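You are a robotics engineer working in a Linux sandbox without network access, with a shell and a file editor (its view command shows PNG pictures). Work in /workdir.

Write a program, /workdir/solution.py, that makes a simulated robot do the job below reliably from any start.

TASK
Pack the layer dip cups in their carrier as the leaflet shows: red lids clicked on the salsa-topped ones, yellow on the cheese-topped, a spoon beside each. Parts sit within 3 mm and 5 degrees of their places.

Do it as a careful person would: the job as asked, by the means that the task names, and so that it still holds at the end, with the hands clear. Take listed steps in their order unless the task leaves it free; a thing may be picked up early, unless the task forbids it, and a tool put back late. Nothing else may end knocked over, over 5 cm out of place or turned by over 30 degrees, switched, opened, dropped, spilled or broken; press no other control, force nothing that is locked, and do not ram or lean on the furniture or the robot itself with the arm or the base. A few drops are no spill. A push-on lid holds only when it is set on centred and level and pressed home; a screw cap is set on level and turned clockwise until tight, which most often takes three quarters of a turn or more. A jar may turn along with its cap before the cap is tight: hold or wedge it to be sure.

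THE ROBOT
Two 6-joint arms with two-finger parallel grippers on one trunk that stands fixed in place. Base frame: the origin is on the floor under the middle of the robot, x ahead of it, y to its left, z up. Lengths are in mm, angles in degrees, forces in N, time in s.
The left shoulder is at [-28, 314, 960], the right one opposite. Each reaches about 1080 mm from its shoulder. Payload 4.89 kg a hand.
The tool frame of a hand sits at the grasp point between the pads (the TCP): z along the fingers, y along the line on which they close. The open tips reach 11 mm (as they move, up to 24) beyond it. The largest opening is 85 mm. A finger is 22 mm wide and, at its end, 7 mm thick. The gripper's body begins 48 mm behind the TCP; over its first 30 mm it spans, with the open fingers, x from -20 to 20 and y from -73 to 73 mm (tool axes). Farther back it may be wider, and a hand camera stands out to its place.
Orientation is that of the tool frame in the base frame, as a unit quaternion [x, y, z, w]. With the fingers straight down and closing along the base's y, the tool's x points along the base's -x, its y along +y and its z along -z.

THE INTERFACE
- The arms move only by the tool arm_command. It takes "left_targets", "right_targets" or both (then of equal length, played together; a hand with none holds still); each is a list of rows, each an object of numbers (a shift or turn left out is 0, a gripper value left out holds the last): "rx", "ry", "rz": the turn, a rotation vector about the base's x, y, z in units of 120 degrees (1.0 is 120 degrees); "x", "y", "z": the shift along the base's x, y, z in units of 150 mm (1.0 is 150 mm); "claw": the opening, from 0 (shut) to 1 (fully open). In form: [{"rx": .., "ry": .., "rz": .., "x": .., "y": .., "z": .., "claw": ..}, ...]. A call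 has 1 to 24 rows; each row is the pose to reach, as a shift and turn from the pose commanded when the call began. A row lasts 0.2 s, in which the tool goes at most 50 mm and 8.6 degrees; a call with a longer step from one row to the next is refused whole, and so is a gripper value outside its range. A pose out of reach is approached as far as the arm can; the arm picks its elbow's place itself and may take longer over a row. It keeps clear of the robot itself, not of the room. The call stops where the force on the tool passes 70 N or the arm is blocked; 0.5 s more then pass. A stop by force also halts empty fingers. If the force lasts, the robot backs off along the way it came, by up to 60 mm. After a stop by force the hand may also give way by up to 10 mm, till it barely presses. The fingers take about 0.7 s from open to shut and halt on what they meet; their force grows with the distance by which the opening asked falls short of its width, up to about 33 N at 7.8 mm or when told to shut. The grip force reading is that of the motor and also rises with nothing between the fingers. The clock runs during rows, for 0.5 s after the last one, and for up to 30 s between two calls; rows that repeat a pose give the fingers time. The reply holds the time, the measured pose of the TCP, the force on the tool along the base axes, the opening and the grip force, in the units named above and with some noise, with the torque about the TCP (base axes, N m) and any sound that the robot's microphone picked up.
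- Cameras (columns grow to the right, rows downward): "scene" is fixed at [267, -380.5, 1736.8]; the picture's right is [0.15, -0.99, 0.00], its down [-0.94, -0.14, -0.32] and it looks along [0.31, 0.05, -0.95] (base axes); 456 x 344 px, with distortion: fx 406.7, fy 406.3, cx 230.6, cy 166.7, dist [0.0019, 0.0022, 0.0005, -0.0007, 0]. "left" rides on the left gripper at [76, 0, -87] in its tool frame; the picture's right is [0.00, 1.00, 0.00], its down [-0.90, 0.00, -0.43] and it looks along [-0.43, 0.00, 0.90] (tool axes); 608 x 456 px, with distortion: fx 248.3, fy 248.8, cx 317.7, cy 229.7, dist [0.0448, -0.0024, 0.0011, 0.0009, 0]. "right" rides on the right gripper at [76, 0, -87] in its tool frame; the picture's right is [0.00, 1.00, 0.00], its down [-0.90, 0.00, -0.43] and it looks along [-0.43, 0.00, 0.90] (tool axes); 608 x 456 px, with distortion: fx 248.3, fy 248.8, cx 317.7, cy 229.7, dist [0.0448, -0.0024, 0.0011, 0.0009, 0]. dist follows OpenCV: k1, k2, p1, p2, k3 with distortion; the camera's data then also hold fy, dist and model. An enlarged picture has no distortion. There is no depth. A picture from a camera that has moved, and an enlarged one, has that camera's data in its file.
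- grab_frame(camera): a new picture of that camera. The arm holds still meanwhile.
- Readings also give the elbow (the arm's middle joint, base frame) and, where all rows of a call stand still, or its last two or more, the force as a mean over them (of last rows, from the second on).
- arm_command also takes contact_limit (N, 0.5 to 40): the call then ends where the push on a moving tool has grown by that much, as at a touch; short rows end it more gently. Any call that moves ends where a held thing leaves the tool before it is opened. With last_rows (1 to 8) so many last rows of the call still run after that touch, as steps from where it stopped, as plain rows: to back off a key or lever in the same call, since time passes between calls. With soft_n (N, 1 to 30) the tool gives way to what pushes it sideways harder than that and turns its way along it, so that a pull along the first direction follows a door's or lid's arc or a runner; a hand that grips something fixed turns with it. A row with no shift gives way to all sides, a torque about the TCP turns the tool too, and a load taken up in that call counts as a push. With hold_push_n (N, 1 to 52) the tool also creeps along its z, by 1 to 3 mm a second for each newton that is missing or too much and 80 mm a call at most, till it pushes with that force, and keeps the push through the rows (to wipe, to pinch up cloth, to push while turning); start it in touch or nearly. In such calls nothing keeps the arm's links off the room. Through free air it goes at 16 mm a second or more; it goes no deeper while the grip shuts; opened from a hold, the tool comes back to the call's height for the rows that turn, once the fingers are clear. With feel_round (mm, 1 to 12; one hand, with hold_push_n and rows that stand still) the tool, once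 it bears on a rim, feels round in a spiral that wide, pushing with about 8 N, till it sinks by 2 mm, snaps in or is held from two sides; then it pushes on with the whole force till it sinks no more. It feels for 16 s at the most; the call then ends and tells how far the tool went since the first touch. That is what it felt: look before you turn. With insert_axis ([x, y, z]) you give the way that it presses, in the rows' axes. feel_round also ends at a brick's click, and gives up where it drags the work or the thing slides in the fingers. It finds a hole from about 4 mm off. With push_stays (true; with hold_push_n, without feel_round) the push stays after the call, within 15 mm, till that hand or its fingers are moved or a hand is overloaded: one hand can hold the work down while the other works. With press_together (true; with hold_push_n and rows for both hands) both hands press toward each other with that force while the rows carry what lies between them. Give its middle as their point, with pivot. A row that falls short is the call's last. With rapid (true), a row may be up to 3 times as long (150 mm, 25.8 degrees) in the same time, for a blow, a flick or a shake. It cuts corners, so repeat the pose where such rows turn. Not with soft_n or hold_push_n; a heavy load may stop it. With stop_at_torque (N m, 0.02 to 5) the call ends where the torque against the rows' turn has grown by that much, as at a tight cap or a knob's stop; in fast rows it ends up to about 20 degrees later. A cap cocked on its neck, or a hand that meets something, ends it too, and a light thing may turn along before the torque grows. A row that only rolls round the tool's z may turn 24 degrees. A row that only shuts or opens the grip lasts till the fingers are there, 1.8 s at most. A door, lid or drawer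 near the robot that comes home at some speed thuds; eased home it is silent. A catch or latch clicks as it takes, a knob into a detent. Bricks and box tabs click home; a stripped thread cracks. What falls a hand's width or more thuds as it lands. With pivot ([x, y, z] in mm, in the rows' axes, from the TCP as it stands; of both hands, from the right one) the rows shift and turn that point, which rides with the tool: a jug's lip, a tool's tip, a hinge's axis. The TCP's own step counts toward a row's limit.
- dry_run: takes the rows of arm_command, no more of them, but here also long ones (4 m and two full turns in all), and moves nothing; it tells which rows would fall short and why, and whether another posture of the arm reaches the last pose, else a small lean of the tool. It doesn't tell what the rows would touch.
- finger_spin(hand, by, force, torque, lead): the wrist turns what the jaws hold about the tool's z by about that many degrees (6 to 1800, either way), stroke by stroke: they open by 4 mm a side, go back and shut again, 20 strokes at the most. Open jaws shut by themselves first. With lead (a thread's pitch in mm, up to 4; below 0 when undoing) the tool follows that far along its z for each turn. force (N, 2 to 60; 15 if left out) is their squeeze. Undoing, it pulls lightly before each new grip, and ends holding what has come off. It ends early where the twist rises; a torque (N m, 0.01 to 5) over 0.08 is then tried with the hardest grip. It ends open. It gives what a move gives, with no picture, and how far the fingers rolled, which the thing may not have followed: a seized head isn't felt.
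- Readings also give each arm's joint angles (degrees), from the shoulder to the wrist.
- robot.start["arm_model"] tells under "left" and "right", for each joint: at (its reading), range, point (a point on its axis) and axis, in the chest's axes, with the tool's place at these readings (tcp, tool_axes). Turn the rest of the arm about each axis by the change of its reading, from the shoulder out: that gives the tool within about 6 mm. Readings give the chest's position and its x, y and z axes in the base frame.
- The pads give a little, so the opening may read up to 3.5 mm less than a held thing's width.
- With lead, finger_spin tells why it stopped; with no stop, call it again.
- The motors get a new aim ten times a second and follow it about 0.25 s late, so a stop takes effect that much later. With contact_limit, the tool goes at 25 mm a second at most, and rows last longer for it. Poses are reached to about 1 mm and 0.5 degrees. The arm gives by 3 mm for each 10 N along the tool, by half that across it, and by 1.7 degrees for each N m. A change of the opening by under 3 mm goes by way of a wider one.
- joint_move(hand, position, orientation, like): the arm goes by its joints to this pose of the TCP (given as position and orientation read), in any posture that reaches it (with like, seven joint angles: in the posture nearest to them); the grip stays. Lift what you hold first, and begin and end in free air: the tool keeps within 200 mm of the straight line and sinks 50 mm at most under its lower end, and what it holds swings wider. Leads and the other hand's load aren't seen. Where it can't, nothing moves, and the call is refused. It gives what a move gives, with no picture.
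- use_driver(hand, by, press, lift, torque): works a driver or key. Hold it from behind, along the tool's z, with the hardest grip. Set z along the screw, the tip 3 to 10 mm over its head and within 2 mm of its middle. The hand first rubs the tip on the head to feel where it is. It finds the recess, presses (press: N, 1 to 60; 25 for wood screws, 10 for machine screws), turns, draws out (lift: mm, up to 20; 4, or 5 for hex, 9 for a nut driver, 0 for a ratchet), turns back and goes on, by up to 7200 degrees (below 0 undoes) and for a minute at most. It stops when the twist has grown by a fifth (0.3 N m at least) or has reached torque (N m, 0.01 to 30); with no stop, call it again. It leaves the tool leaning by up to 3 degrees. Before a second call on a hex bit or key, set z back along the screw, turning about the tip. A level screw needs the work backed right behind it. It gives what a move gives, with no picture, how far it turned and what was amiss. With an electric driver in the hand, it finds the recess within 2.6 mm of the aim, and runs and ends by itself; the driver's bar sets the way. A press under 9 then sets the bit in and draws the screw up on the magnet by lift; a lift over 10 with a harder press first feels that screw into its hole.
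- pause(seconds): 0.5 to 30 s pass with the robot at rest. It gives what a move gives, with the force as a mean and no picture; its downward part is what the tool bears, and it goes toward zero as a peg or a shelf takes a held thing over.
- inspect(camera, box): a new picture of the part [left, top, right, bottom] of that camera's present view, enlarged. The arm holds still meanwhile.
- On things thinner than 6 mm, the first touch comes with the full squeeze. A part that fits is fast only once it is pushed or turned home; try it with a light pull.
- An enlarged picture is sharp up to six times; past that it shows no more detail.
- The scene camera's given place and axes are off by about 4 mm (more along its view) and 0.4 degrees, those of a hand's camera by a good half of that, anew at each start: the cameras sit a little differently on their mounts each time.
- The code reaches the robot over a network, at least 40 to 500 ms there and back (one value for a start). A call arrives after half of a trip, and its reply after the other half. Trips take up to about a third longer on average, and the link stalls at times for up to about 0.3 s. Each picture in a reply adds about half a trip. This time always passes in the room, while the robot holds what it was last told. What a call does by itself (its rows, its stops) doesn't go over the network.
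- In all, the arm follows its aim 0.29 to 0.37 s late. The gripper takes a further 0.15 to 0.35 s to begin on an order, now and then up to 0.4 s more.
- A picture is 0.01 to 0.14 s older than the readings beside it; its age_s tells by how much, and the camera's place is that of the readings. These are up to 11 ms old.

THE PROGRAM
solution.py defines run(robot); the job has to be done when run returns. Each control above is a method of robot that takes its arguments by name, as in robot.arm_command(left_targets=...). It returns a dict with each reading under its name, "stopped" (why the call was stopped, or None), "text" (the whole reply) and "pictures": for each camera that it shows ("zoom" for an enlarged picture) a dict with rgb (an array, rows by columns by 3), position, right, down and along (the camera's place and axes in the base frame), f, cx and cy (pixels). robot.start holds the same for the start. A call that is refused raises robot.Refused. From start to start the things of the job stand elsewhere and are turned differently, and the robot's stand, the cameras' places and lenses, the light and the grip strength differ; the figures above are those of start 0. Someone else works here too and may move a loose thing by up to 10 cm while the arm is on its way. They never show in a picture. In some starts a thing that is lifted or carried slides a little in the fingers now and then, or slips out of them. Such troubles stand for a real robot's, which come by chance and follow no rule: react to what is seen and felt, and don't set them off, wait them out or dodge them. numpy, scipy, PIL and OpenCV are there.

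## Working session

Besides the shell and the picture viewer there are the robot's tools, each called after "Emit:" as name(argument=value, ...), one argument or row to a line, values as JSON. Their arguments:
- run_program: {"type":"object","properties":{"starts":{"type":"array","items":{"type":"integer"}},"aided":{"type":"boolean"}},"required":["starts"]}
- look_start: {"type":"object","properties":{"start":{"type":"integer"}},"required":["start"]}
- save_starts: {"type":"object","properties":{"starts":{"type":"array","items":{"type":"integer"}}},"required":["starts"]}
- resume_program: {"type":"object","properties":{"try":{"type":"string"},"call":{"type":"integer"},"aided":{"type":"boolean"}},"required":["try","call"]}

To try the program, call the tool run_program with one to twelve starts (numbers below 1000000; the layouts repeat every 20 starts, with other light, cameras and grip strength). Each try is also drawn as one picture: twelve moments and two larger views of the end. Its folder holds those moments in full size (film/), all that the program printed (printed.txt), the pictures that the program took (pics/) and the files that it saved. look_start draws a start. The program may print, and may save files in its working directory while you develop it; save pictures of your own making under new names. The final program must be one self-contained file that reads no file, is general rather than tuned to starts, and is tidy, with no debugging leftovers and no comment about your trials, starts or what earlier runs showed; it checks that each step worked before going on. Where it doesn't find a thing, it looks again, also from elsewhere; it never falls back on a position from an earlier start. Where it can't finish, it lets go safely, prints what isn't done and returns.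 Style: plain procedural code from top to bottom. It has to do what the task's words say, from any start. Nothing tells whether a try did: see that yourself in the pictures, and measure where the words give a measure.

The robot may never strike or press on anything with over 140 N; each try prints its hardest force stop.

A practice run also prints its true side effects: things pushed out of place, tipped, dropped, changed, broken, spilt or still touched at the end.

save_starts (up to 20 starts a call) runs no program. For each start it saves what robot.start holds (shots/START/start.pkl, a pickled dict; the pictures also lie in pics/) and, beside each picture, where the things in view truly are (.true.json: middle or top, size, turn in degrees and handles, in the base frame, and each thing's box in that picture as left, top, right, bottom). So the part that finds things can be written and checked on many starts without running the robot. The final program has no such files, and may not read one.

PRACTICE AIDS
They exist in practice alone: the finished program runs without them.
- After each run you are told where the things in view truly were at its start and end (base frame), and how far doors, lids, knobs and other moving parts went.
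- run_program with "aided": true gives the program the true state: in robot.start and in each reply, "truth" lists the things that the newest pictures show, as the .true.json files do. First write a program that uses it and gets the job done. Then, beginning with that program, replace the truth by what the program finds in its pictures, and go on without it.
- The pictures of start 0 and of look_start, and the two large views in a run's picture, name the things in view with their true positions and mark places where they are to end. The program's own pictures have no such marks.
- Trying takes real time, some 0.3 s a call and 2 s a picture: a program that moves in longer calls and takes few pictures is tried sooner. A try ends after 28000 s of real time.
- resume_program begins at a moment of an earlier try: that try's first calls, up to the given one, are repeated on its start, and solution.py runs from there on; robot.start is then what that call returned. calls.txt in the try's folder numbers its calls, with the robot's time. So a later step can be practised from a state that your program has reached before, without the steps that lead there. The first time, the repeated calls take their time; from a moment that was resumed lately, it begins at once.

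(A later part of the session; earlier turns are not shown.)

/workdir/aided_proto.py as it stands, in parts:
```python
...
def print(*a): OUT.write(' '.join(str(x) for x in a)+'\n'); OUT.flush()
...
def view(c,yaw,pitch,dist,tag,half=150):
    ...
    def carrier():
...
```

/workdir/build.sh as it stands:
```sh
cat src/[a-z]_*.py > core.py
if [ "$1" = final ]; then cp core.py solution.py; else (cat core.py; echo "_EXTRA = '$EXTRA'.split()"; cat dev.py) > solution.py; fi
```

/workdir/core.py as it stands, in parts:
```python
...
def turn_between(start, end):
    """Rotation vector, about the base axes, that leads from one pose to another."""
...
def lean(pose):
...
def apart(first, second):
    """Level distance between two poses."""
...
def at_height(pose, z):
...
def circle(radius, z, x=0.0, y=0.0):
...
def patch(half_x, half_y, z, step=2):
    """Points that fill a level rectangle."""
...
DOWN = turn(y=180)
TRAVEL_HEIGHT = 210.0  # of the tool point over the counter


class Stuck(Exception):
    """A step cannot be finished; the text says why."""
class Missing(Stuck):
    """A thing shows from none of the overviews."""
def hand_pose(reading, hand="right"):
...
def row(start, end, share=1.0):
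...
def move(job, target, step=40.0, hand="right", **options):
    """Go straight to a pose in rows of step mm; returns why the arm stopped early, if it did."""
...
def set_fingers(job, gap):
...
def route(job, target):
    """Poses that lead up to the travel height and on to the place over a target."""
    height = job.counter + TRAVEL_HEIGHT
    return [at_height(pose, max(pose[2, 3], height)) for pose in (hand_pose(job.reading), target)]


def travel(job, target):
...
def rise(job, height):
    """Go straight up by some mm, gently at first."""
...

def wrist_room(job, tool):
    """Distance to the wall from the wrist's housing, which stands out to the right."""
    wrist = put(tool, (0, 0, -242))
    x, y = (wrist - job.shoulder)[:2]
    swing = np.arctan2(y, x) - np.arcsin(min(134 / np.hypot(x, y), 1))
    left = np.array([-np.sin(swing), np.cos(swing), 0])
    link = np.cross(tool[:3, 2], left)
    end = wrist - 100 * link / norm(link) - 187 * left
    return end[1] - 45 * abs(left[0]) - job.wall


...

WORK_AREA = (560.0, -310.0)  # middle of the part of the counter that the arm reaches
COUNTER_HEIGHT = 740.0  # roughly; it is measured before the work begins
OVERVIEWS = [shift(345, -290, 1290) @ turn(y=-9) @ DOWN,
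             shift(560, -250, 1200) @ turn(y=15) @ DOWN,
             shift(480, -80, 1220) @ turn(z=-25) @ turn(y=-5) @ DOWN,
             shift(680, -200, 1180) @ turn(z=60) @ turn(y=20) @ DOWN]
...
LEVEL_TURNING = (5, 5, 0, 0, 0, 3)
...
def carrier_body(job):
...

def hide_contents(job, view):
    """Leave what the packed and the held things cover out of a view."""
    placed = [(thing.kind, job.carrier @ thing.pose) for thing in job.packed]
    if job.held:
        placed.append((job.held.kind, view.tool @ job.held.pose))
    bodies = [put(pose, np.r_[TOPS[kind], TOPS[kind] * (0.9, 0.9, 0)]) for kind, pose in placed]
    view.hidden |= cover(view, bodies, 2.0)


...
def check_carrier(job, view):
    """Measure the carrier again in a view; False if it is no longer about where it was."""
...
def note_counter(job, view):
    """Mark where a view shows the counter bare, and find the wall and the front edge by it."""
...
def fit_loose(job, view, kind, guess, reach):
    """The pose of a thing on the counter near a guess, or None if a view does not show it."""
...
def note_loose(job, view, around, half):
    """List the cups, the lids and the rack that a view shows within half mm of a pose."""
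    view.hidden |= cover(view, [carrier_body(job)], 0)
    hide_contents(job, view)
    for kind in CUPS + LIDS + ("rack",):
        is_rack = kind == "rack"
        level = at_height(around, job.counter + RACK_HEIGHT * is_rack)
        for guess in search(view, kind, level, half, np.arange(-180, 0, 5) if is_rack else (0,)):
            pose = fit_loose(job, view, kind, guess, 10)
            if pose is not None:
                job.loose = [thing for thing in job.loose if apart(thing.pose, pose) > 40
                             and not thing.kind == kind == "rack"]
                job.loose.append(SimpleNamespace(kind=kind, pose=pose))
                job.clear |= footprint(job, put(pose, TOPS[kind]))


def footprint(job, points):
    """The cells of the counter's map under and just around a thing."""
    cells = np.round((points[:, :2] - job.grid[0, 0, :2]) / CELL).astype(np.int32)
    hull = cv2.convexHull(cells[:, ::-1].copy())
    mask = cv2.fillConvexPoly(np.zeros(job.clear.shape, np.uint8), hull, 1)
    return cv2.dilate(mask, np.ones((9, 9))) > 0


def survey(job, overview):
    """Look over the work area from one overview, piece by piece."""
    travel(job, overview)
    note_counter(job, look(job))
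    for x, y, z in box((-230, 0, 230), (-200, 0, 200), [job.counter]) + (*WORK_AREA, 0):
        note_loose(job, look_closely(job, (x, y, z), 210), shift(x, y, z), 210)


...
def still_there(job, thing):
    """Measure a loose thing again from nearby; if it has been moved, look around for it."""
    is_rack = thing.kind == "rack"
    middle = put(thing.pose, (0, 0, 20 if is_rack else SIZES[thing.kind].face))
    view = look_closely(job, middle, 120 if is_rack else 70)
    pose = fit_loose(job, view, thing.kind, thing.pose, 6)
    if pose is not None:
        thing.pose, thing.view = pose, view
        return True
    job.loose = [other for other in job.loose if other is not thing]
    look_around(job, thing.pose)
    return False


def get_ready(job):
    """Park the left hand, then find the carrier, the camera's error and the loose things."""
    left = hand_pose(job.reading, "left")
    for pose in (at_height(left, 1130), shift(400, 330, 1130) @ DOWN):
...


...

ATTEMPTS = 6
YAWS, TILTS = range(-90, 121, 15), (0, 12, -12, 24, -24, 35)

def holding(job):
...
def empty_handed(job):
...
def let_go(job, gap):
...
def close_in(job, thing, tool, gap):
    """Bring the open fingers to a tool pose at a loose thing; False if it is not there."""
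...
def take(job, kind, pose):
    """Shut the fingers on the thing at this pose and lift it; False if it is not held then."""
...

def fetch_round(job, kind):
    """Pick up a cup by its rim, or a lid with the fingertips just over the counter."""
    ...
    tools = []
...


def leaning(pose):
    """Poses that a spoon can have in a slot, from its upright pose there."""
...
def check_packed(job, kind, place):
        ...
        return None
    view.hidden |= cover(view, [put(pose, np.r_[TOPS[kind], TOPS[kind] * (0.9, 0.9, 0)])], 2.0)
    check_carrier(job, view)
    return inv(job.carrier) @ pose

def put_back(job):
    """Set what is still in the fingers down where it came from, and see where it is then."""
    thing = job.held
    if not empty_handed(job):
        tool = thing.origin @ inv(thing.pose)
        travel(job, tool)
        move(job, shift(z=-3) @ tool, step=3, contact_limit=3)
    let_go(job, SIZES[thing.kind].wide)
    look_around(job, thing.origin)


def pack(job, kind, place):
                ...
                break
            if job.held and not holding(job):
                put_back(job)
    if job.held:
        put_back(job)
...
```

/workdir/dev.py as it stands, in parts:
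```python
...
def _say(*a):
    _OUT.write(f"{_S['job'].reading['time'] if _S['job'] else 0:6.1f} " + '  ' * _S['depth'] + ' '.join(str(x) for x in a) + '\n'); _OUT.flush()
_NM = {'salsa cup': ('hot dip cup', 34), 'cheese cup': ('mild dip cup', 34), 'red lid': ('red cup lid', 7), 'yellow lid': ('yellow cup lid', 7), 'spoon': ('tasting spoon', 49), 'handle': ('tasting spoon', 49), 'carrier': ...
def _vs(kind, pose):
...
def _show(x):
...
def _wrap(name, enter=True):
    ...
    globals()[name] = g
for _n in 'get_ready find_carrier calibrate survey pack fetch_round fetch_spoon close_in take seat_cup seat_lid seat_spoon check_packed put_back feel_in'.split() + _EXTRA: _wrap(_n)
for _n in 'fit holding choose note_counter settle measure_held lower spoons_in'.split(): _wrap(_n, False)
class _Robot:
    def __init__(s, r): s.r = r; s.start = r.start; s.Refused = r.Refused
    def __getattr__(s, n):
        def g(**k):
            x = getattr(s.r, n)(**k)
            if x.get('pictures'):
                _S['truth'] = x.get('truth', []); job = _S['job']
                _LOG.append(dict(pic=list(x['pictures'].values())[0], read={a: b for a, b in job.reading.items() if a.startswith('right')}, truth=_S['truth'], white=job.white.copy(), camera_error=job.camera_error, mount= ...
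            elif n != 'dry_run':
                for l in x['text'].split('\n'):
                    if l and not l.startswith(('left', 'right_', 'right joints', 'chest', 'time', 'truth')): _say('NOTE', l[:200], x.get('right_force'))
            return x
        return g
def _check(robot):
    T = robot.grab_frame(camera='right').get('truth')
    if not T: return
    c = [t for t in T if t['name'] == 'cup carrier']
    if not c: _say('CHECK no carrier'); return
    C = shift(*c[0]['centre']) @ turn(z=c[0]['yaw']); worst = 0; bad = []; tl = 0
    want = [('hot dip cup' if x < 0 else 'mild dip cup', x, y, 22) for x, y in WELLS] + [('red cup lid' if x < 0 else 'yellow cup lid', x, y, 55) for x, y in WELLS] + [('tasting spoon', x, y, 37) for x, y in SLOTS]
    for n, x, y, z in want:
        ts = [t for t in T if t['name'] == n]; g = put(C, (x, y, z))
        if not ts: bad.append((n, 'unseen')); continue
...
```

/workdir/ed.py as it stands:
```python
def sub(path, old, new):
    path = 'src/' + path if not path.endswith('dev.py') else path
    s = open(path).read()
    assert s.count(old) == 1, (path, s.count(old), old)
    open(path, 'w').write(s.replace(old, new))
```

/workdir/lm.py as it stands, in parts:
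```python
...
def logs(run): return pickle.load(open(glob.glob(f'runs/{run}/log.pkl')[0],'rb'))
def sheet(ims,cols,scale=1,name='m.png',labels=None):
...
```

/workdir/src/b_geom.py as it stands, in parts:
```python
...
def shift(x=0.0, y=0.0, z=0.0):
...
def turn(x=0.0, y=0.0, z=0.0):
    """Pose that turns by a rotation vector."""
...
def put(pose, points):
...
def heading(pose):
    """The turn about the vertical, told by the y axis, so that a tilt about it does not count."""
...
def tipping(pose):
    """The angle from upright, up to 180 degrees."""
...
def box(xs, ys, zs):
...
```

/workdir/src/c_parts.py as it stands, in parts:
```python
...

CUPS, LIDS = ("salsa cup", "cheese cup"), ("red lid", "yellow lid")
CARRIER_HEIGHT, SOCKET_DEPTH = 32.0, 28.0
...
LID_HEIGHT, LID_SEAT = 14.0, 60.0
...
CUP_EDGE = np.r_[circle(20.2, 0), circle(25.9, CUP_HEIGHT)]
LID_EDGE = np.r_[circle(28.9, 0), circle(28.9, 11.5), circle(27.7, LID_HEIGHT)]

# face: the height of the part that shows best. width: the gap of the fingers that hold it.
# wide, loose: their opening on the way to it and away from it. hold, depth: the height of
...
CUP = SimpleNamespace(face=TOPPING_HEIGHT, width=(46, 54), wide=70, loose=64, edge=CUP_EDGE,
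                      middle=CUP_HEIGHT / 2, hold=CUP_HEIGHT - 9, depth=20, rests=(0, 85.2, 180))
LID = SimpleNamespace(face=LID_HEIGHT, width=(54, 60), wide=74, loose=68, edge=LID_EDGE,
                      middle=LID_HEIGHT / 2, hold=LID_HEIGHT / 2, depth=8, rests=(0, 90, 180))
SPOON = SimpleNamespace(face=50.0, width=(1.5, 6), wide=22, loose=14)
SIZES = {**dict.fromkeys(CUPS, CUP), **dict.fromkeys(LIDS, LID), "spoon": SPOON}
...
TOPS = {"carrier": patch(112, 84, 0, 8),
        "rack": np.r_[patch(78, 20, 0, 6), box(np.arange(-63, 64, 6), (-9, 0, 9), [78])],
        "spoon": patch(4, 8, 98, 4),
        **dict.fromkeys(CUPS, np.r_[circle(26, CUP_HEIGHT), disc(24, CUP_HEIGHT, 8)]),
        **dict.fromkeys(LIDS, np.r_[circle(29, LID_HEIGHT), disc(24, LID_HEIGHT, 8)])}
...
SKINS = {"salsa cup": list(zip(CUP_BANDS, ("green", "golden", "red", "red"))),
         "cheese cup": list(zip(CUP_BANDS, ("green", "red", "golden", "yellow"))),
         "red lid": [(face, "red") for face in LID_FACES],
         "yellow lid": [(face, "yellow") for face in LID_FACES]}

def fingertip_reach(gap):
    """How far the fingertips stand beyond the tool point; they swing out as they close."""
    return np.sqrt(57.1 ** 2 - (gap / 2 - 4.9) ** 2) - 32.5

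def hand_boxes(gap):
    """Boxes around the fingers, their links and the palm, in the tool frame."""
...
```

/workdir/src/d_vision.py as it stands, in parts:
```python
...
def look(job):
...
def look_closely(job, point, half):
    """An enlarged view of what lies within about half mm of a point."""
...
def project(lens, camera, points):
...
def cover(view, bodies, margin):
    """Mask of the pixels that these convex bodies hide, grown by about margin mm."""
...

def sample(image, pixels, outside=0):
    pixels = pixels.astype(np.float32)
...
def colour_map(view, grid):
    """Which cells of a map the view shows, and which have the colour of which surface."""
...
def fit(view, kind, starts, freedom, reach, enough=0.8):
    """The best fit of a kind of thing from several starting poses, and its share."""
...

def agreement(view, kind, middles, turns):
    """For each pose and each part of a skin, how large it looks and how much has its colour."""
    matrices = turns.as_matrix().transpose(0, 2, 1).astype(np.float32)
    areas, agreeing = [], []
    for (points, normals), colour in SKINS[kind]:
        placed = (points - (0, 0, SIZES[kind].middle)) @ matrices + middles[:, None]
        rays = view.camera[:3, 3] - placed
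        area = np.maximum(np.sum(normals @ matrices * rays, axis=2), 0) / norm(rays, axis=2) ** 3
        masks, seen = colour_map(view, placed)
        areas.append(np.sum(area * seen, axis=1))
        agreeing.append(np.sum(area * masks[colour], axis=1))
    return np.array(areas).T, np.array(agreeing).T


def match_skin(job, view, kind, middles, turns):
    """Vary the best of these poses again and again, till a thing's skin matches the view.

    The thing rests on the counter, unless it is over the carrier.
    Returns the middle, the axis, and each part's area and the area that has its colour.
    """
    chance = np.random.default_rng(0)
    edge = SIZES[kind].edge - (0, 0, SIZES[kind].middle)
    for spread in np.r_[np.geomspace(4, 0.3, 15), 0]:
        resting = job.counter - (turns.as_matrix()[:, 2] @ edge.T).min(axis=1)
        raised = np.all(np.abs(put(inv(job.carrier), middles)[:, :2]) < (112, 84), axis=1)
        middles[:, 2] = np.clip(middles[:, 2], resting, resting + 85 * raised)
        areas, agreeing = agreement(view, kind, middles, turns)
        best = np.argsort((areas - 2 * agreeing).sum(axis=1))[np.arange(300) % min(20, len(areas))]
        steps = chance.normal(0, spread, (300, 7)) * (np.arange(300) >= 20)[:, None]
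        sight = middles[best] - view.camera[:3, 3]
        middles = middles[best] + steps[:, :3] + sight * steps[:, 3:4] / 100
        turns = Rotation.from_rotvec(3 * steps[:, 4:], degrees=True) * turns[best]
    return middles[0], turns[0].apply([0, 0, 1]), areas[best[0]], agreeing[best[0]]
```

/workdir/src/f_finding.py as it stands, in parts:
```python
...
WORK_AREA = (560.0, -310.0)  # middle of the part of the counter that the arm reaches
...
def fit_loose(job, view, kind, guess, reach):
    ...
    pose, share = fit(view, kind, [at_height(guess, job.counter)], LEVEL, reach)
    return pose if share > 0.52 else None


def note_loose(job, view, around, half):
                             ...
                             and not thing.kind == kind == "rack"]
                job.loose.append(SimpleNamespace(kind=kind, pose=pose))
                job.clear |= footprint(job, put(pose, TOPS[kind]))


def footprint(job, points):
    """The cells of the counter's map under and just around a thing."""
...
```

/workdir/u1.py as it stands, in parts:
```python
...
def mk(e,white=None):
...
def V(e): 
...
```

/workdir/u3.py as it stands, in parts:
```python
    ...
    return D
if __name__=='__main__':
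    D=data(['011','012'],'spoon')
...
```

View /workdir/m.png

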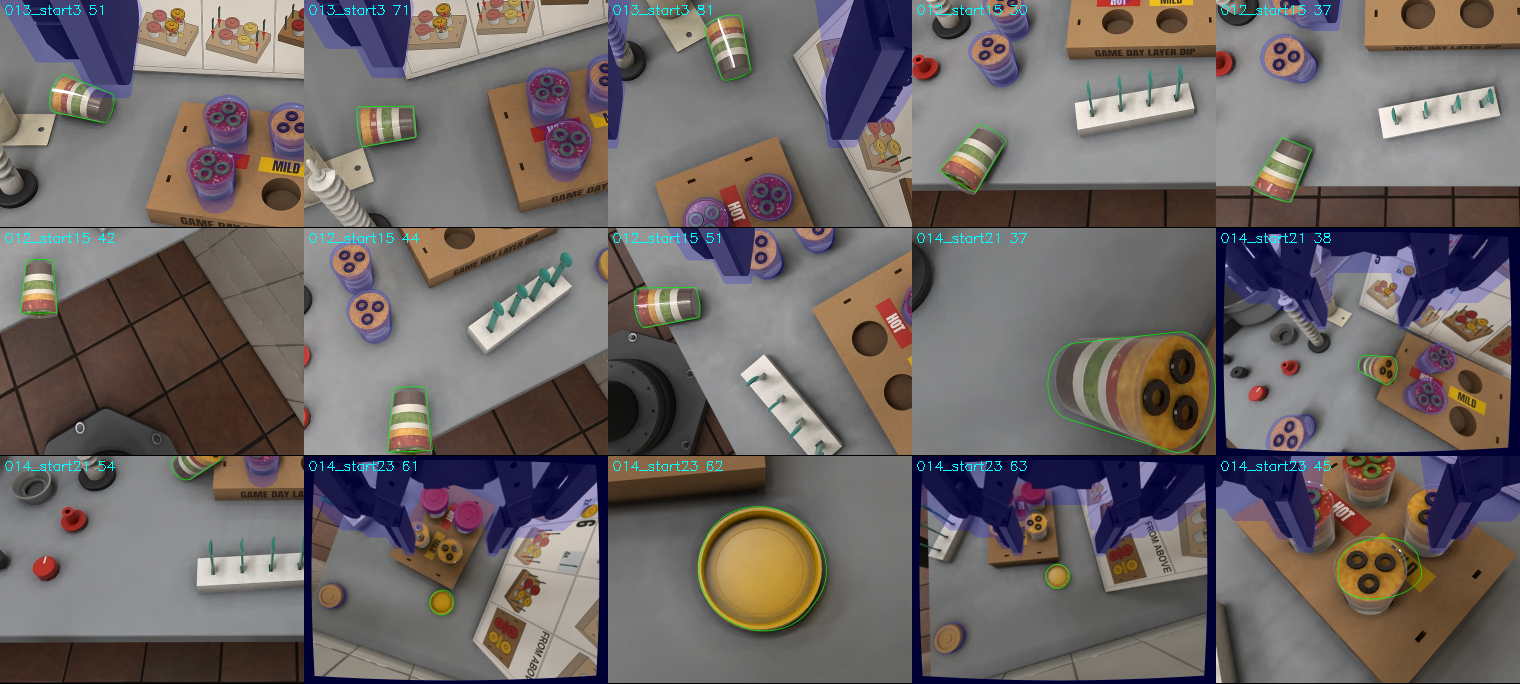

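```bash
cd /workdir && python - <<'EOF'
from ed import sub
s=open('src/d_vision.py').read()
a=s.index('def agreement(')
s=s[:a]+'''def agreement(view, kind, middles, turns):
    """For each pose, how large a thing's skin looks, how much shows and how much has its colour."""
    matrices = turns.transpose(0, 2, 1)
    totals = 0.0
    for (points, normals), colour in SKINS[kind]:
        placed = (points - (0, 0, SIZES[kind].middle)) @ matrices + middles[:, None]
        rays = view.camera[:3, 3] - placed
        area = np.maximum(np.sum(normals @ matrices * rays, axis=2), 0) / norm(rays, axis=2) ** 3
        masks, seen = colour_map(view, placed)
        totals = totals + np.sum([area, area * seen, area * masks[colour]], axis=2)
    return totals


def match_skin(job, view, kind, guesses):
    """Vary the best guesses again and again, till a thing's skin matches the view.

    A guess holds the thing's middle, its heading and its tipping. The thing bears on the
    counter unless it is over the carrier, and most likely it lies in one of its ways of resting.
    Returns the best guess and the share of the skin that has its colour.
    """
    size, chance = SIZES[kind], np.random.default_rng(0)
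    for spread in np.r_[np.geomspace(4, 0.3, 15), 0]:
        tips = np.clip(guesses[:, 4], 0, 180)
        rests = np.take(size.rests, np.abs(tips[:, None] - size.rests).argmin(axis=1))
        guesses[:, 4] = np.where(np.abs(tips - rests) < 10, rests, tips)
        turns = Rotation.from_euler("ZY", guesses[:, 3:], degrees=True).as_matrix()
        low = job.counter - (turns[:, 2] @ (size.edge - (0, 0, size.middle)).T).min(axis=1)
        over = np.all(np.abs(put(inv(job.carrier), guesses[:, :3])[:, :2]) < (112, 84), axis=1)
        guesses[:, 2] = np.clip(guesses[:, 2], low, low + 85 * over)
        area, seen, agreeing = agreement(view, kind, guesses[:, :3], turns)
        scores = (2 * agreeing - seen) * np.where(guesses[:, 4] == rests, 1.1, 1)
        best = np.resize(np.argsort(-scores)[:20], 300)
        guesses = guesses[best]
        steps = chance.normal(0, spread, (280, 6))
        guesses[20:, :3] += (guesses[20:, :3] - view.camera[:3, 3]) * steps[:, 5:] / 100
        guesses[20:] += steps[:, :5] * (1, 1, 1, 4, 3)
    return guesses[0], (agreeing / np.maximum(seen, 0.75 * area))[best[0]]


'''
open('src/d_vision.py','w').write(s)

sub('c_parts.py','''

def fingertip_reach''','''

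def tipped_pose(kind, middle, yaw, tip):
    """The pose of a cup or lid that is tipped about its middle toward a heading."""
    return shift(*middle) @ turn(z=yaw) @ turn(y=tip) @ shift(z=-SIZES[kind].middle)


def fingertip_reach''')

sub('f_finding.py','''    return pose if share > 0.52 else None
''','''    return pose if share > (0.66 if kind in LIDS else 0.52) else None


def fit_fallen(job, view, kind, guesses, expected):
    """The pose of a fallen cup or lid near one of these guesses, or None if it does not show.

    What its look leaves open is taken from the expected pose.
    """
    (*middle, yaw, tip), share = match_skin(job, view, kind, guesses)
    if share < (0.9 if kind in LIDS else 0.62):
        return None
    if tip in (0, 180):
        yaw = heading(expected)
    if kind in LIDS and tip in (0, 180):
        upright = tipped_pose(kind, middle, yaw, 0)
        tip = 0 if fit(view, kind, [upright], (2, 2, 3, 0, 0, 0), 4)[1] > 0.66 else 180
    elif kind in LIDS and tipped_pose(kind, middle, yaw, tip)[:3, 2] @ expected[:3, 2] < 0:
        yaw, tip = yaw + 180, 180 - tip
    return tipped_pose(kind, middle, yaw, tip)
''')
sub('f_finding.py','''job.loose.append(SimpleNamespace(kind=kind, pose=pose))
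                job.clear |= footprint(job, put(pose, TOPS[kind]))
''','''job.loose.append(SimpleNamespace(kind=kind, pose=pose, fallen=False))
                job.clear |= footprint(job, put(pose, TOPS[kind]))


def note_fallen(job, view, kind, around, half):
    """List a cup or lid that a view shows tipped over, or on the carrier, near a pose."""
    known = [(thing.kind, thing.pose) for thing in job.loose if thing.kind in SKINS]
    known += [(thing.kind, job.carrier @ thing.pose) for thing in job.packed
              if kind in CUPS or thing.kind in LIDS]
    view.hidden |= cover(view, [put(pose, SIZES[name].edge) for name, pose in known], 2.0)
    cells = job.grid[job.clear & (norm(job.grid[..., :2] - around[:2, 3], axis=2) < 1.5 * half)]
    cells = cells + box([0], [0], (25, 57) if kind in CUPS else (10, 45, 85))[:, None]
    cells = cells[:, ::2]
    cells = cells[colour_map(view, cells)[0][SKINS[kind][0][1]]] if cells.size else []
    if len(cells) < 10:
        return
    chance = np.random.default_rng(0)
    guesses = np.c_[chance.choice(cells, 2000), chance.uniform(0, (360, 180), (2000, 2))]
    pose = fit_fallen(job, view, kind, guesses, np.eye(4))
    if pose is not None:
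        job.loose.append(SimpleNamespace(kind=kind, pose=pose, fallen=True))
''')
EOF
sh build.sh; cat > v1.py <<'EOF'
from u3 import *
import time
NM={'salsa cup':'hot dip cup','cheese cup':'mild dip cup','red lid':'red cup lid','yellow lid':'yellow cup lid'}
_ms=core.match_skin; LAST=[None]
def ms(*a):
    LAST[0]=_ms(*a); return LAST[0]
core.match_skin=ms
def go(run,ids,kind,ims,lab):
    L,m=logs(run)
    for i in ids:
        e=L[i]; j=mk(e); j.clear=m; v=V(e); LAST[0]=None
        for t in e['truth']:
            k=[a for a,b in NM.items() if b==t['name']]
            if k and t['tilt']<10 and not (kind in LIDS and k[0] in CUPS):
                j.loose.append(SimpleNamespace(kind=k[0],pose=shift(*t['centre'])@shift(z=-SIZES[k[0]].middle),fallen=False))
        t0=time.time(); note_fallen(j,v,kind,shift(*WORK_AREA),400)
        T=[t for t in e['truth'] if t['name']==NM[kind] and t['tilt']>10]
        F=[t for t in j.loose if t.fallen]
        img=np.clip(v.rgb*128,0,255).astype(np.uint8); img[v.hidden>0]=img[v.hidden>0]*0.8+(0,0,50)
        if LAST[0]:
            g,sh=LAST[0]; P=F[0].pose if F else tipped_pose(kind,g[:3],g[3],g[4])
            print(run,i,kind,g,f'{sh:.2f}',f'tip {tipping(P):.0f}' if F else 'REJECTED',[(g[:3]-t['centre'],t['tilt']) for t in T],f'{time.time()-t0:.1f}s')
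            cv2.polylines(img,[cv2.convexHull((project(v.lens,v.camera,put(P,SIZES[kind].edge))*16).astype(np.int32))],True,(0,255,0) if F else (255,0,255),1,cv2.LINE_AA,4)
        else: print(run,i,'no seeds')
        ims.append(img); lab.append(f'{run} {i}')
if __name__=='__main__':
    ims=[];lab=[]
    go('013_start3',[51,71,81],'cheese cup',ims,lab)
    go('012_start15',[30,37,42,44,51],'salsa cup',ims,lab)
    go('014_start21',[37,38,54],'cheese cup',ims,lab)
    go('014_start23',[61,62,63,45],'yellow lid',ims,lab)
    sheet(ims,5,.5,labels=lab)
EOF
python v1.py
```

```text
013_start3 51 cheese cup [792.  -23.2 763.7  73.9  85.2] 0.83 tip 85 [(array([-1. , -3.2,  0.7]), 85)] 1.4s
013_start3 71 cheese cup [792.4 -22.8 763.7  73.9  85.2] 0.90 tip 85 [(array([-0.6, -2.8,  0.7]), 85)] 1.3s
013_start3 81 cheese cup [792.3 -22.1 763.7  72.4  85.2] 0.85 tip 85 [(array([-0.7, -2.1,  0.7]), 85)] 1.3s
012_start15 30 salsa cup [489.8 -44.9 763.3 156.2  85.2] 0.80 tip 85 [(array([ 0.8, -0.9,  0.3]), 85)] 1.4s
012_start15 37 salsa cup [490.1 -44.2 763.3 156.5  85.2] 0.92 tip 85 [(array([ 1.1, -0.2,  0.3]), 85)] 1.3s
012_start15 42 salsa cup [489.  -45.2 763.3 155.8  85.2] 0.81 tip 85 [(array([ 0. , -1.2,  0.3]), 85)] 1.3s
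012_start15 44 salsa cup [489.9 -44.2 763.3 156.6  85.2] 0.82 tip 85 [(array([ 0.9, -0.2,  0.3]), 85)] 1.3s
012_start15 51 salsa cup [489.8 -44.4 763.3 156.6  85.2] 0.88 tip 85 [(array([ 0.8, -0.4,  0.3]), 85)] 1.3s
014_start21 37 cheese cup [ 720.9 -161.5  779.3  277.6   43. ] 0.73 tip 43 [(array([-1.1,  0.5,  1.3]), 42)] 1.3s
014_start21 38 cheese cup [ 721.4 -161.3  778.6  277.    47. ] 0.76 tip 47 [(array([-0.6,  0.7,  0.6]), 42)] 1.3s
014_start21 54 cheese cup [ 723.7 -160.2  779.2  274.3   43.6] 0.44 REJECTED [(array([1.7, 1.8, 1.2]), 42)] 1.3s
014_start23 61 yellow lid [ 735.6 -417.7  747.7  119.9  180. ] 1.00 tip 180 [(array([0.6, 0.3, 0.7]), 180)] 1.0s
014_start23 62 yellow lid [ 736.2 -417.1  747.7  175.1    0. ] 0.99 tip 180 [(array([1.2, 0.9, 0.7]), 180)] 1.0s
014_start23 63 yellow lid [ 736.3 -419.2  747.7  272.2  180. ] 1.00 tip 180 [(array([ 1.3, -1.2,  0.7]), 180)] 0.9s
014_start23 45 yellow lid [ 655.2 -277.4  773.2  -11.5    0. ] 0.79 REJECTED [] 0.9s
```

```bash
cd /workdir && python - <<'EOF'
from ed import sub
sub('c_parts.py','rests=(0, 85.2, 180))','rests=(0, 85.2))')
sub('c_parts.py','''def tipped_pose(''','''def middle_of(kind, pose):
    return put(pose, (0, 0, SIZES[kind].middle))


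def body(kind, pose):
    """Points around a cup, a lid or a spoon."""
    return put(pose, SIZES[kind].edge)


def tipped_pose(''')
sub('c_parts.py','SPOON = SimpleNamespace(face=50.0, width=(1.5, 6), wide=22, loose=14)','SPOON = SimpleNamespace(face=50.0, width=(1.5, 6), wide=22, loose=14, edge=SPOON_EDGE)')
sub('c_parts.py','''circle(27.7, LID_HEIGHT)]
''','''circle(27.7, LID_HEIGHT)]
SPOON_EDGE = box((-4, 4), (-8, 8), (0, 98))
''')
sub('d_vision.py','''def sample(''','''def without(view, bodies, margin):
    """The same view with these bodies left out."""
    return SimpleNamespace(**{**vars(view), "hidden": view.hidden | cover(view, bodies, margin)})


def sample(''')

# ---- moving
s=open('src/e_moving.py').read()
a=s.index('def wrist_room(')
s=s[:a]+'''def wrist_housing(job, tool):
    """Points along the axis of the wrist's housing, which stands out to the right."""
    wrist = put(tool, (0, 0, -242))
    x, y = (wrist - job.shoulder)[:2]
    swing = np.arctan2(y, x) - np.arcsin(min(134 / np.hypot(x, y), 1))
    left = np.array([-np.sin(swing), np.cos(swing), 0])
    link = np.cross(tool[:3, 2], left)
    return wrist - 100 * link / norm(link) - np.outer(np.linspace(0, 187, 5), left)


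def in_reach(job, target):
    """Whether the arm can go to a tool pose from above, with its wrist clear of the wall."""
    near, *_, far = wrist_housing(job, target)
    if abs(heading(target)) > 150 or far[1] - 0.24 * abs(far[0] - near[0]) < job.wall + 25:
        return False
    rows = [row(hand_pose(job.reading), pose) for pose in route(job, target) + [target]]
    return "every row is in reach" in job.robot.dry_run(right_targets=rows)["text"]


def obstacles(job, besides=None):
    """Points on the tops of the known things, and high points over all else on the counter."""
    known = [put(job.carrier, TOPS["carrier"])]
    known += [put(job.carrier @ thing.pose, TOPS[thing.kind]) for thing in job.packed]
    known += [put(thing.pose, TOPS[thing.kind]) for thing in job.loose if thing is not besides]
    taken = ~job.clear & (job.grid[..., 0] > job.front)
    taken = cv2.morphologyEx(taken.astype(np.uint8), cv2.MORPH_OPEN, np.ones((4, 4)))
    unknown = job.grid[::2, ::2][taken[::2, ::2] > 0] + (0, 0, TRAVEL_HEIGHT)
    return np.concatenate(known + [unknown])


def crowding(job, tools, gap, besides):
    """For each tool pose, a measure of how near the hand and the wrist come to other things."""
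    camera, wrist = ((55, 100), (-25, 25), (-115, -80)), ((-35, 35), (-35, 35), (-240, -110))
    hand = np.concatenate([box(*(np.linspace(*edge, 3) for edge in edges))
                           for edges in hand_boxes(gap) + [camera, wrist]])
    tops, sums = obstacles(job, besides), []
    for tool in tools:
        housing = wrist_housing(job, tool)[:, None] + box((-30, 30), (-30, 30), [-35])
        points = np.r_[put(tool, hand), housing.reshape(-1, 3)]
        low, high = points.min(axis=0) - 18, points.max(axis=0) + (18, 18, np.inf)
        near = tops[np.all((tops > low) & (tops < high), axis=1)]
        level, above = cdist(points[:, :2], near[:, :2]), points[:, 2:] - near[:, 2]
        room = np.hypot(level, np.maximum(above, 0)).min(axis=1, initial=np.inf)
        room = np.minimum(room, points[:, 1] - job.wall)
        sums.append(np.sum(np.maximum(1 - room / 18, 0) ** 2))
    return np.array(sums)


def choose(job, tools, gap, besides=None, then=None):
    """Of these tool poses, one in reach that leaves the hand most room and leans least.

    then is a pose, in the tool's frame, that the hand has to be able to take afterward.
    """
    stages = [np.eye(4)] if then is None else [np.eye(4), then]
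    costs = [0.1 * lean(tool) + 0.003 * abs(heading(tool) - 30) for tool in tools]
    for stage in stages:
        costs = costs + crowding(job, [tool @ stage for tool in tools], gap, besides)
    for index in np.argsort(costs):
        if all(in_reach(job, tools[index] @ stage) for stage in stages):
            return tools[index]
    raise Stuck("it is out of reach")


def free_spots(job):
    """The places on the counter that have the most room around them."""
    spots = patch(200, 280, job.counter, 40) + (*WORK_AREA, 0)
    room = cdist(spots[:, :2], obstacles(job)[:, :2]).min(axis=1)
    room = np.minimum(room, spots[:, 0] - job.front)
    return [spots[index] for index in np.argsort(-room)[:8] if room[index] > min(50, room.max() - 1)]


'''
open('src/e_moving.py','w').write(s)
sub('e_moving.py','''TRAVEL_HEIGHT = 210.0  # of the tool point over the counter
''','''TRAVEL_HEIGHT = 210.0  # of the tool point over the counter
SLANT = 45  # the most that the hand leans
WORK_AREA = (560.0, -310.0)  # middle of the part of the counter that the arm reaches
''')
sub('e_moving.py','''    height = job.counter + TRAVEL_HEIGHT
    return [at_height(pose, max(pose[2, 3], height)) for pose in (hand_pose(job.reading), target)]
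''','''    ends = hand_pose(job.reading), target
    height = job.counter + TRAVEL_HEIGHT + 30 * (max(lean(pose) for pose in ends) > 38)
    return [at_height(pose, max(pose[2, 3], height)) for pose in ends]
''')

# ---- finding
sub('f_finding.py','''WORK_AREA = (560.0, -310.0)  # middle of the part of the counter that the arm reaches
''','')
sub('f_finding.py','''def hide_contents(job, view):
    """Leave what the packed and the held things cover out of a view."""
    placed = [(thing.kind, job.carrier @ thing.pose) for thing in job.packed]
    if job.held:
        placed.append((job.held.kind, view.tool @ job.held.pose))
    bodies = [put(pose, np.r_[TOPS[kind], TOPS[kind] * (0.9, 0.9, 0)]) for kind, pose in placed]
    view.hidden |= cover(view, bodies, 2.0)
''','''def without_contents(job, view):
    """A view with the packed and the held things left out."""
    bodies = [body(thing.kind, job.carrier @ thing.pose) for thing in job.packed]
    if job.held:
        bodies.append(body(job.held.kind, view.tool @ job.held.pose))
    return without(view, bodies, 2.5)
''')
sub('f_finding.py','''    hide_contents(job, view)
    pose, share = fit(view, "carrier", [job.carrier], LEVEL_TURNING, 5)
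''','''    pose, share = fit(without_contents(job, view), "carrier", [job.carrier], LEVEL_TURNING, 5)
''')
sub('f_finding.py','''    view.hidden |= cover(view, [carrier_body(job)], 0)
    hide_contents(job, view)
''','''    view = without(without_contents(job, view), [carrier_body(job)], 0)
''')
s=open('src/f_finding.py').read()
a=s.index('def note_fallen('); b=s.index('def footprint(')
s=s[:a]+'''def note_fallen(job, view, kind, around, half):
    """List a cup or lid that a view shows tipped over, or on the carrier, near a pose."""
    known = [body(thing.kind, thing.pose) for thing in job.loose if thing.kind in SKINS]
    known += [body(thing.kind, job.carrier @ thing.pose) for thing in job.packed
              if kind in CUPS or thing.kind in LIDS]
    view = without(view, known, 2.5)
    near = job.clear & (norm(job.grid[..., :2] - around[:2, 3], axis=2) < 1.5 * half)
    cells = []
    for height in (10, 25, 50, 80):
        grid = job.grid + (0, 0, height)
        masks = colour_map(view, grid)[0]
        cells += list(grid[near & (masks[SKINS[kind][0][1]] | masks[SKINS[kind][-1][1]])])
    if len(cells) > 40:
        chance = np.random.default_rng(0)
        guesses = np.c_[chance.choice(cells, 4000), chance.uniform(0, (360, 180), (4000, 2))]
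        pose = fit_fallen(job, view, kind, guesses, np.eye(4))
        if pose is not None:
            job.loose.append(SimpleNamespace(kind=kind, pose=pose, fallen=True))


def note_things(job, view, around, half, wanted):
    """List the loose things that a view shows near a pose, and a fallen one of a wanted kind."""
    note_loose(job, view, around, half)
    if wanted in SKINS:
        note_fallen(job, view, wanted, around, half)


'''+s[b:]
a=s.index('def survey('); b=s.index('def get_ready(')
s=s[:a]+'''def survey(job, overview, wanted=None):
    """Look over the work area from one overview, piece by piece."""
    travel(job, overview)
    note_counter(job, look(job))
    for x, y, z in box((-230, 0, 230), (-200, 0, 200), [job.counter]) + (*WORK_AREA, 0):
        note_things(job, look_closely(job, (x, y, z), 210), shift(x, y, z), 210, wanted)


def find_loose(job, kind):
    """A loose thing of a kind, looked for from one overview after another if none is known."""
    for overview in [None] + OVERVIEWS:
        if overview is not None:
            survey(job, overview, kind)
        things = [thing for thing in job.loose if thing.kind == kind]
        if things:
            return min(things, key=lambda thing: apart(thing.pose, hand_pose(job.reading)))
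    raise Missing(f"no {kind} is to be seen")


def look_around(job, kind, pose):
    """Go up, and list anew what lies near the pose that a thing had."""
    travel(job, hand_pose(job.reading))
    note_things(job, look(job), pose, 150, kind)


def forget(job, thing):
    job.loose = [other for other in job.loose if other is not thing]


def still_there(job, thing):
    """Measure a loose thing again from nearby; if it has been moved, look around for it."""
    kind, before = thing.kind, thing.pose
    if thing.fallen:
        view = look_closely(job, middle_of(kind, before), 80)
        guess = [*middle_of(kind, before), heading(before), tipping(before)]
        pose = fit_fallen(job, view, kind, np.array([guess]), before)
    else:
        height, half = (20, 120) if kind == "rack" else (SIZES[kind].face, 70)
        view = look_closely(job, put(before, (0, 0, height)), half)
        pose = fit_loose(job, view, kind, before, 6)
    if pose is None:
        forget(job, thing)
        look_around(job, kind, before)
        return False
    thing.pose, thing.view = pose, view
    return norm(turn_between(before, pose)) < 20


'''+s[b:]
open('src/f_finding.py','w').write(s)

# ---- steps
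sub('g_steps.py','ATTEMPTS = 6','ATTEMPTS = 10')
sub('g_steps.py','(0, 12, -12, 24, -24, 35)','(0, 12, -12, 24, -24, 35, SLANT)')
sub('g_steps.py','''            look_around(job, thing.pose)''','''            look_around(job, thing.kind, thing.pose)''')
s=open('src/g_steps.py').read()
a=s.index('def fetch_round('); b=s.index('def leaning(')
s=s[:a]+'''def grips(kind, pose, yaws, tilts):
    """Tool poses that grip a cup or lid across, with the fingertips clear of what it lies on."""
    size, floor = SIZES[kind], body(kind, pose)[:, 2].min()
    point = shift(*put(pose, (0, 0, size.hold)))
    tools = []
    for yaw in yaws:
        for tilt in tilts:
            tips = point @ turn(z=yaw) @ turn(y=tilt) @ DOWN @ shift(z=size.depth)
            lowest = floor + 2 + 11 * np.sin(np.radians(abs(tilt)))
            tools.append(at_height(tips, max(tips[2, 3], lowest)) @ shift(z=-20))
    return tools


def choose_grip(job, thing):
    """A grip on a cup or lid; one that has to be turned far is taken aslant if there is room."""
    kind, pose, gap = thing.kind, thing.pose, SIZES[thing.kind].wide
    is_level = lean(pose) < 1
    if tipping(pose) > SLANT:
        tools = grips(kind, pose, YAWS if is_level else [heading(pose)], [SLANT])
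        for tool, crowded in zip(tools, crowding(job, tools, gap, thing)):
            if crowded < 0.5 and in_reach(job, tool):
                return tool
    yaws = YAWS if is_level else [heading(pose), heading(pose) + 180]
    return choose(job, grips(kind, pose, yaws, TILTS), gap, thing)


def set_down(job, goal):
    """Lower the held thing to a pose till it touches, and let it go."""
    if not empty_handed(job):
        tool = goal @ inv(job.held.pose)
        travel(job, tool)
        move(job, shift(z=-3) @ tool, step=3, contact_limit=3)
    let_go(job, SIZES[job.held.kind].wide)


def set_right(job):
    """Turn the held cup or lid as far toward upright as the grip allows, onto a free spot."""
    kind, size, to_tool = job.held.kind, SIZES[job.held.kind], inv(job.held.pose)
    rest = min(size.rests, key=lambda tip: max(tipping(turn(y=tip) @ to_tool @ DOWN), SLANT + 3))
    resting = shift(z=-body(kind, turn(y=rest))[:, 2].min()) @ tipped_pose(kind, (0, 0, 0), 0, rest)
    resting = at_height(resting, -body(kind, turn(y=rest))[:, 2].min())
    next_grip = grips(kind, resting, [0], [SLANT if rest else 0])[0]
    tools = [shift(*spot) @ turn(z=yaw) @ resting @ to_tool
             for spot in free_spots(job) for yaw in range(0, 360, 20)]
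    tool = choose(job, tools, size.wide, then=inv(resting @ to_tool) @ next_grip)
    goal = tool @ job.held.pose
    set_down(job, goal)
    job.loose.append(SimpleNamespace(kind=kind, pose=goal, fallen=rest > 0))
    rise(job, 40)


def fetch_round(job, kind):
    """Pick up an upright cup or lid; a fallen one is set right instead, to be fetched again."""
    thing = find_loose(job, kind)
    tool = choose_grip(job, thing)
    if lean(thing.pose) < 1:
        middle, tip = middle_of(kind, thing.pose), tipping(thing.pose)
        thing.pose = tipped_pose(kind, middle, heading(tool), tip)
    if not (close_in(job, thing, tool, SIZES[kind].wide) and take(job, kind, thing.pose)):
        return False
    forget(job, thing)
    if tipping(thing.pose) > 1:
        set_right(job)
    return job.held is not None


'''+s[b:]
s=s.replace('''    resting = shift(z=-body(kind, turn(y=rest))[:, 2].min()) @ tipped_pose(kind, (0, 0, 0), 0, rest)
    resting = at_height(resting, -body(kind, turn(y=rest))[:, 2].min())
''','''    resting = tipped_pose(kind, (0, 0, 0), 0, rest)
    resting = shift(z=-body(kind, resting)[:, 2].min()) @ resting
''')
open('src/g_steps.py','w').write(s)
sub('g_steps.py','''    view.hidden |= cover(view, [put(pose, np.r_[TOPS[kind], TOPS[kind] * (0.9, 0.9, 0)])], 2.0)
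    check_carrier(job, view)
''','''    check_carrier(job, without(view, [body(kind, pose)], 2.5))
''')
sub('g_steps.py','''    thing = job.held
    if not empty_handed(job):
        tool = thing.origin @ inv(thing.pose)
        travel(job, tool)
        move(job, shift(z=-3) @ tool, step=3, contact_limit=3)
    let_go(job, SIZES[thing.kind].wide)
    look_around(job, thing.origin)
''','''    kind, origin, count = job.held.kind, job.held.origin, len(job.loose)
    set_down(job, origin)
    look_around(job, kind, origin)
    if kind in SKINS and len(job.loose) == count:
        survey(job, OVERVIEWS[0], kind)
''')
sub('g_steps.py','''            if job.held and not holding(job):
                put_back(job)
''','''            if job.held and (not holding(job) or tipping(job.held.origin) > 1):
                put_back(job)
''')

# ---- harness
sub('dev.py',"feel_in'.split() + _EXTRA: _wrap(_n)","feel_in set_right look_around'.split(): _wrap(_n)")
sub('dev.py',"for _n in 'fit holding choose note_counter settle measure_held lower spoons_in'.split(): _wrap(_n, False)\n","""for _n in 'fit holding choose note_counter settle measure_held lower spoons_in'.split(): _wrap(_n, False)
_ms = match_skin
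def match_skin(job, view, kind, guesses):
    g, sh = _ms(job, view, kind, guesses); P = tipped_pose(kind, g[:3], g[3], g[4])
    _say('skin', kind, g, f'share {sh:.2f}', _vs(kind, P), f'n{len(guesses)} pic{len(_LOG) - 1}'); _LOG[-1].setdefault('skins', []).append((kind, P, sh))
    return g, sh
if 'drop' in _EXTRA:
    _bo = bring_over; _done = set()
    def bring_over(job, place, yaws, height):
        key = (job.held.kind, tuple(np.sign(place[:2, 3]))); kind = job.held.kind
        if key not in _done and kind != 'spoon':
            _done.add(key); rg = np.random.default_rng(int(abs(job.carrier[0, 3] + job.white[0]) * 1000) + len(_done))
            tool = hand_pose(job.reading); to = put(job.carrier, place[:3, 3]) - tool[:3, 3]
            f = rg.choice([0, 0, .2, .4]); h = rg.uniform(40, 130) if f == 0 else 150
            up = at_height(tool, job.counter + h + job.held.pose[2, 3]); rise(job, max(up[2, 3] - tool[2, 3], 0))
            for _ in range(8):
                t = shift(*(to * (f, f, 0))) @ up @ turn(y=rg.choice([-1, 1]) * (rg.uniform(15, 45) if kind in CUPS else rg.uniform(35, 60)))
                if lean(t) < 62 and crowding(job, [t], 60, None)[0] < .3 and in_reach(job, t): move(job, t); break
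            _say('DROP', kind, f, _show(hand_pose(job.reading)))
            set_fingers(job, 85); set_fingers(job, 0)
            raise Stuck('dropped')
        return _bo(job, place, yaws, height)
""")
EOF
grep -n "@ DOWN)" src/*.py | head; EXTRA=drop sh build.sh && python -c "import solution"; rm -f out.txt; awk 'length>100' core.py
```

```text
src/f_finding.py:243:    for pose in (at_height(left, 1130), shift(400, 330, 1130) @ DOWN):
src/g_steps.py:92:    rest = min(size.rests, key=lambda tip: max(tipping(turn(y=tip) @ to_tool @ DOWN), SLANT + 3))
        found.append([a[seen] for a in (model, normals, pixels + normals * step[:, None], strength)])
    return [spots[index] for index in np.argsort(-room)[:8] if room[index] > min(50, room.max() - 1)]
            if not job.held and not (fetch_spoon(job) if kind == "spoon" else fetch_round(job, kind)):
```

```bash
cd /workdir && sh build.sh
```

```text
(no output)
```

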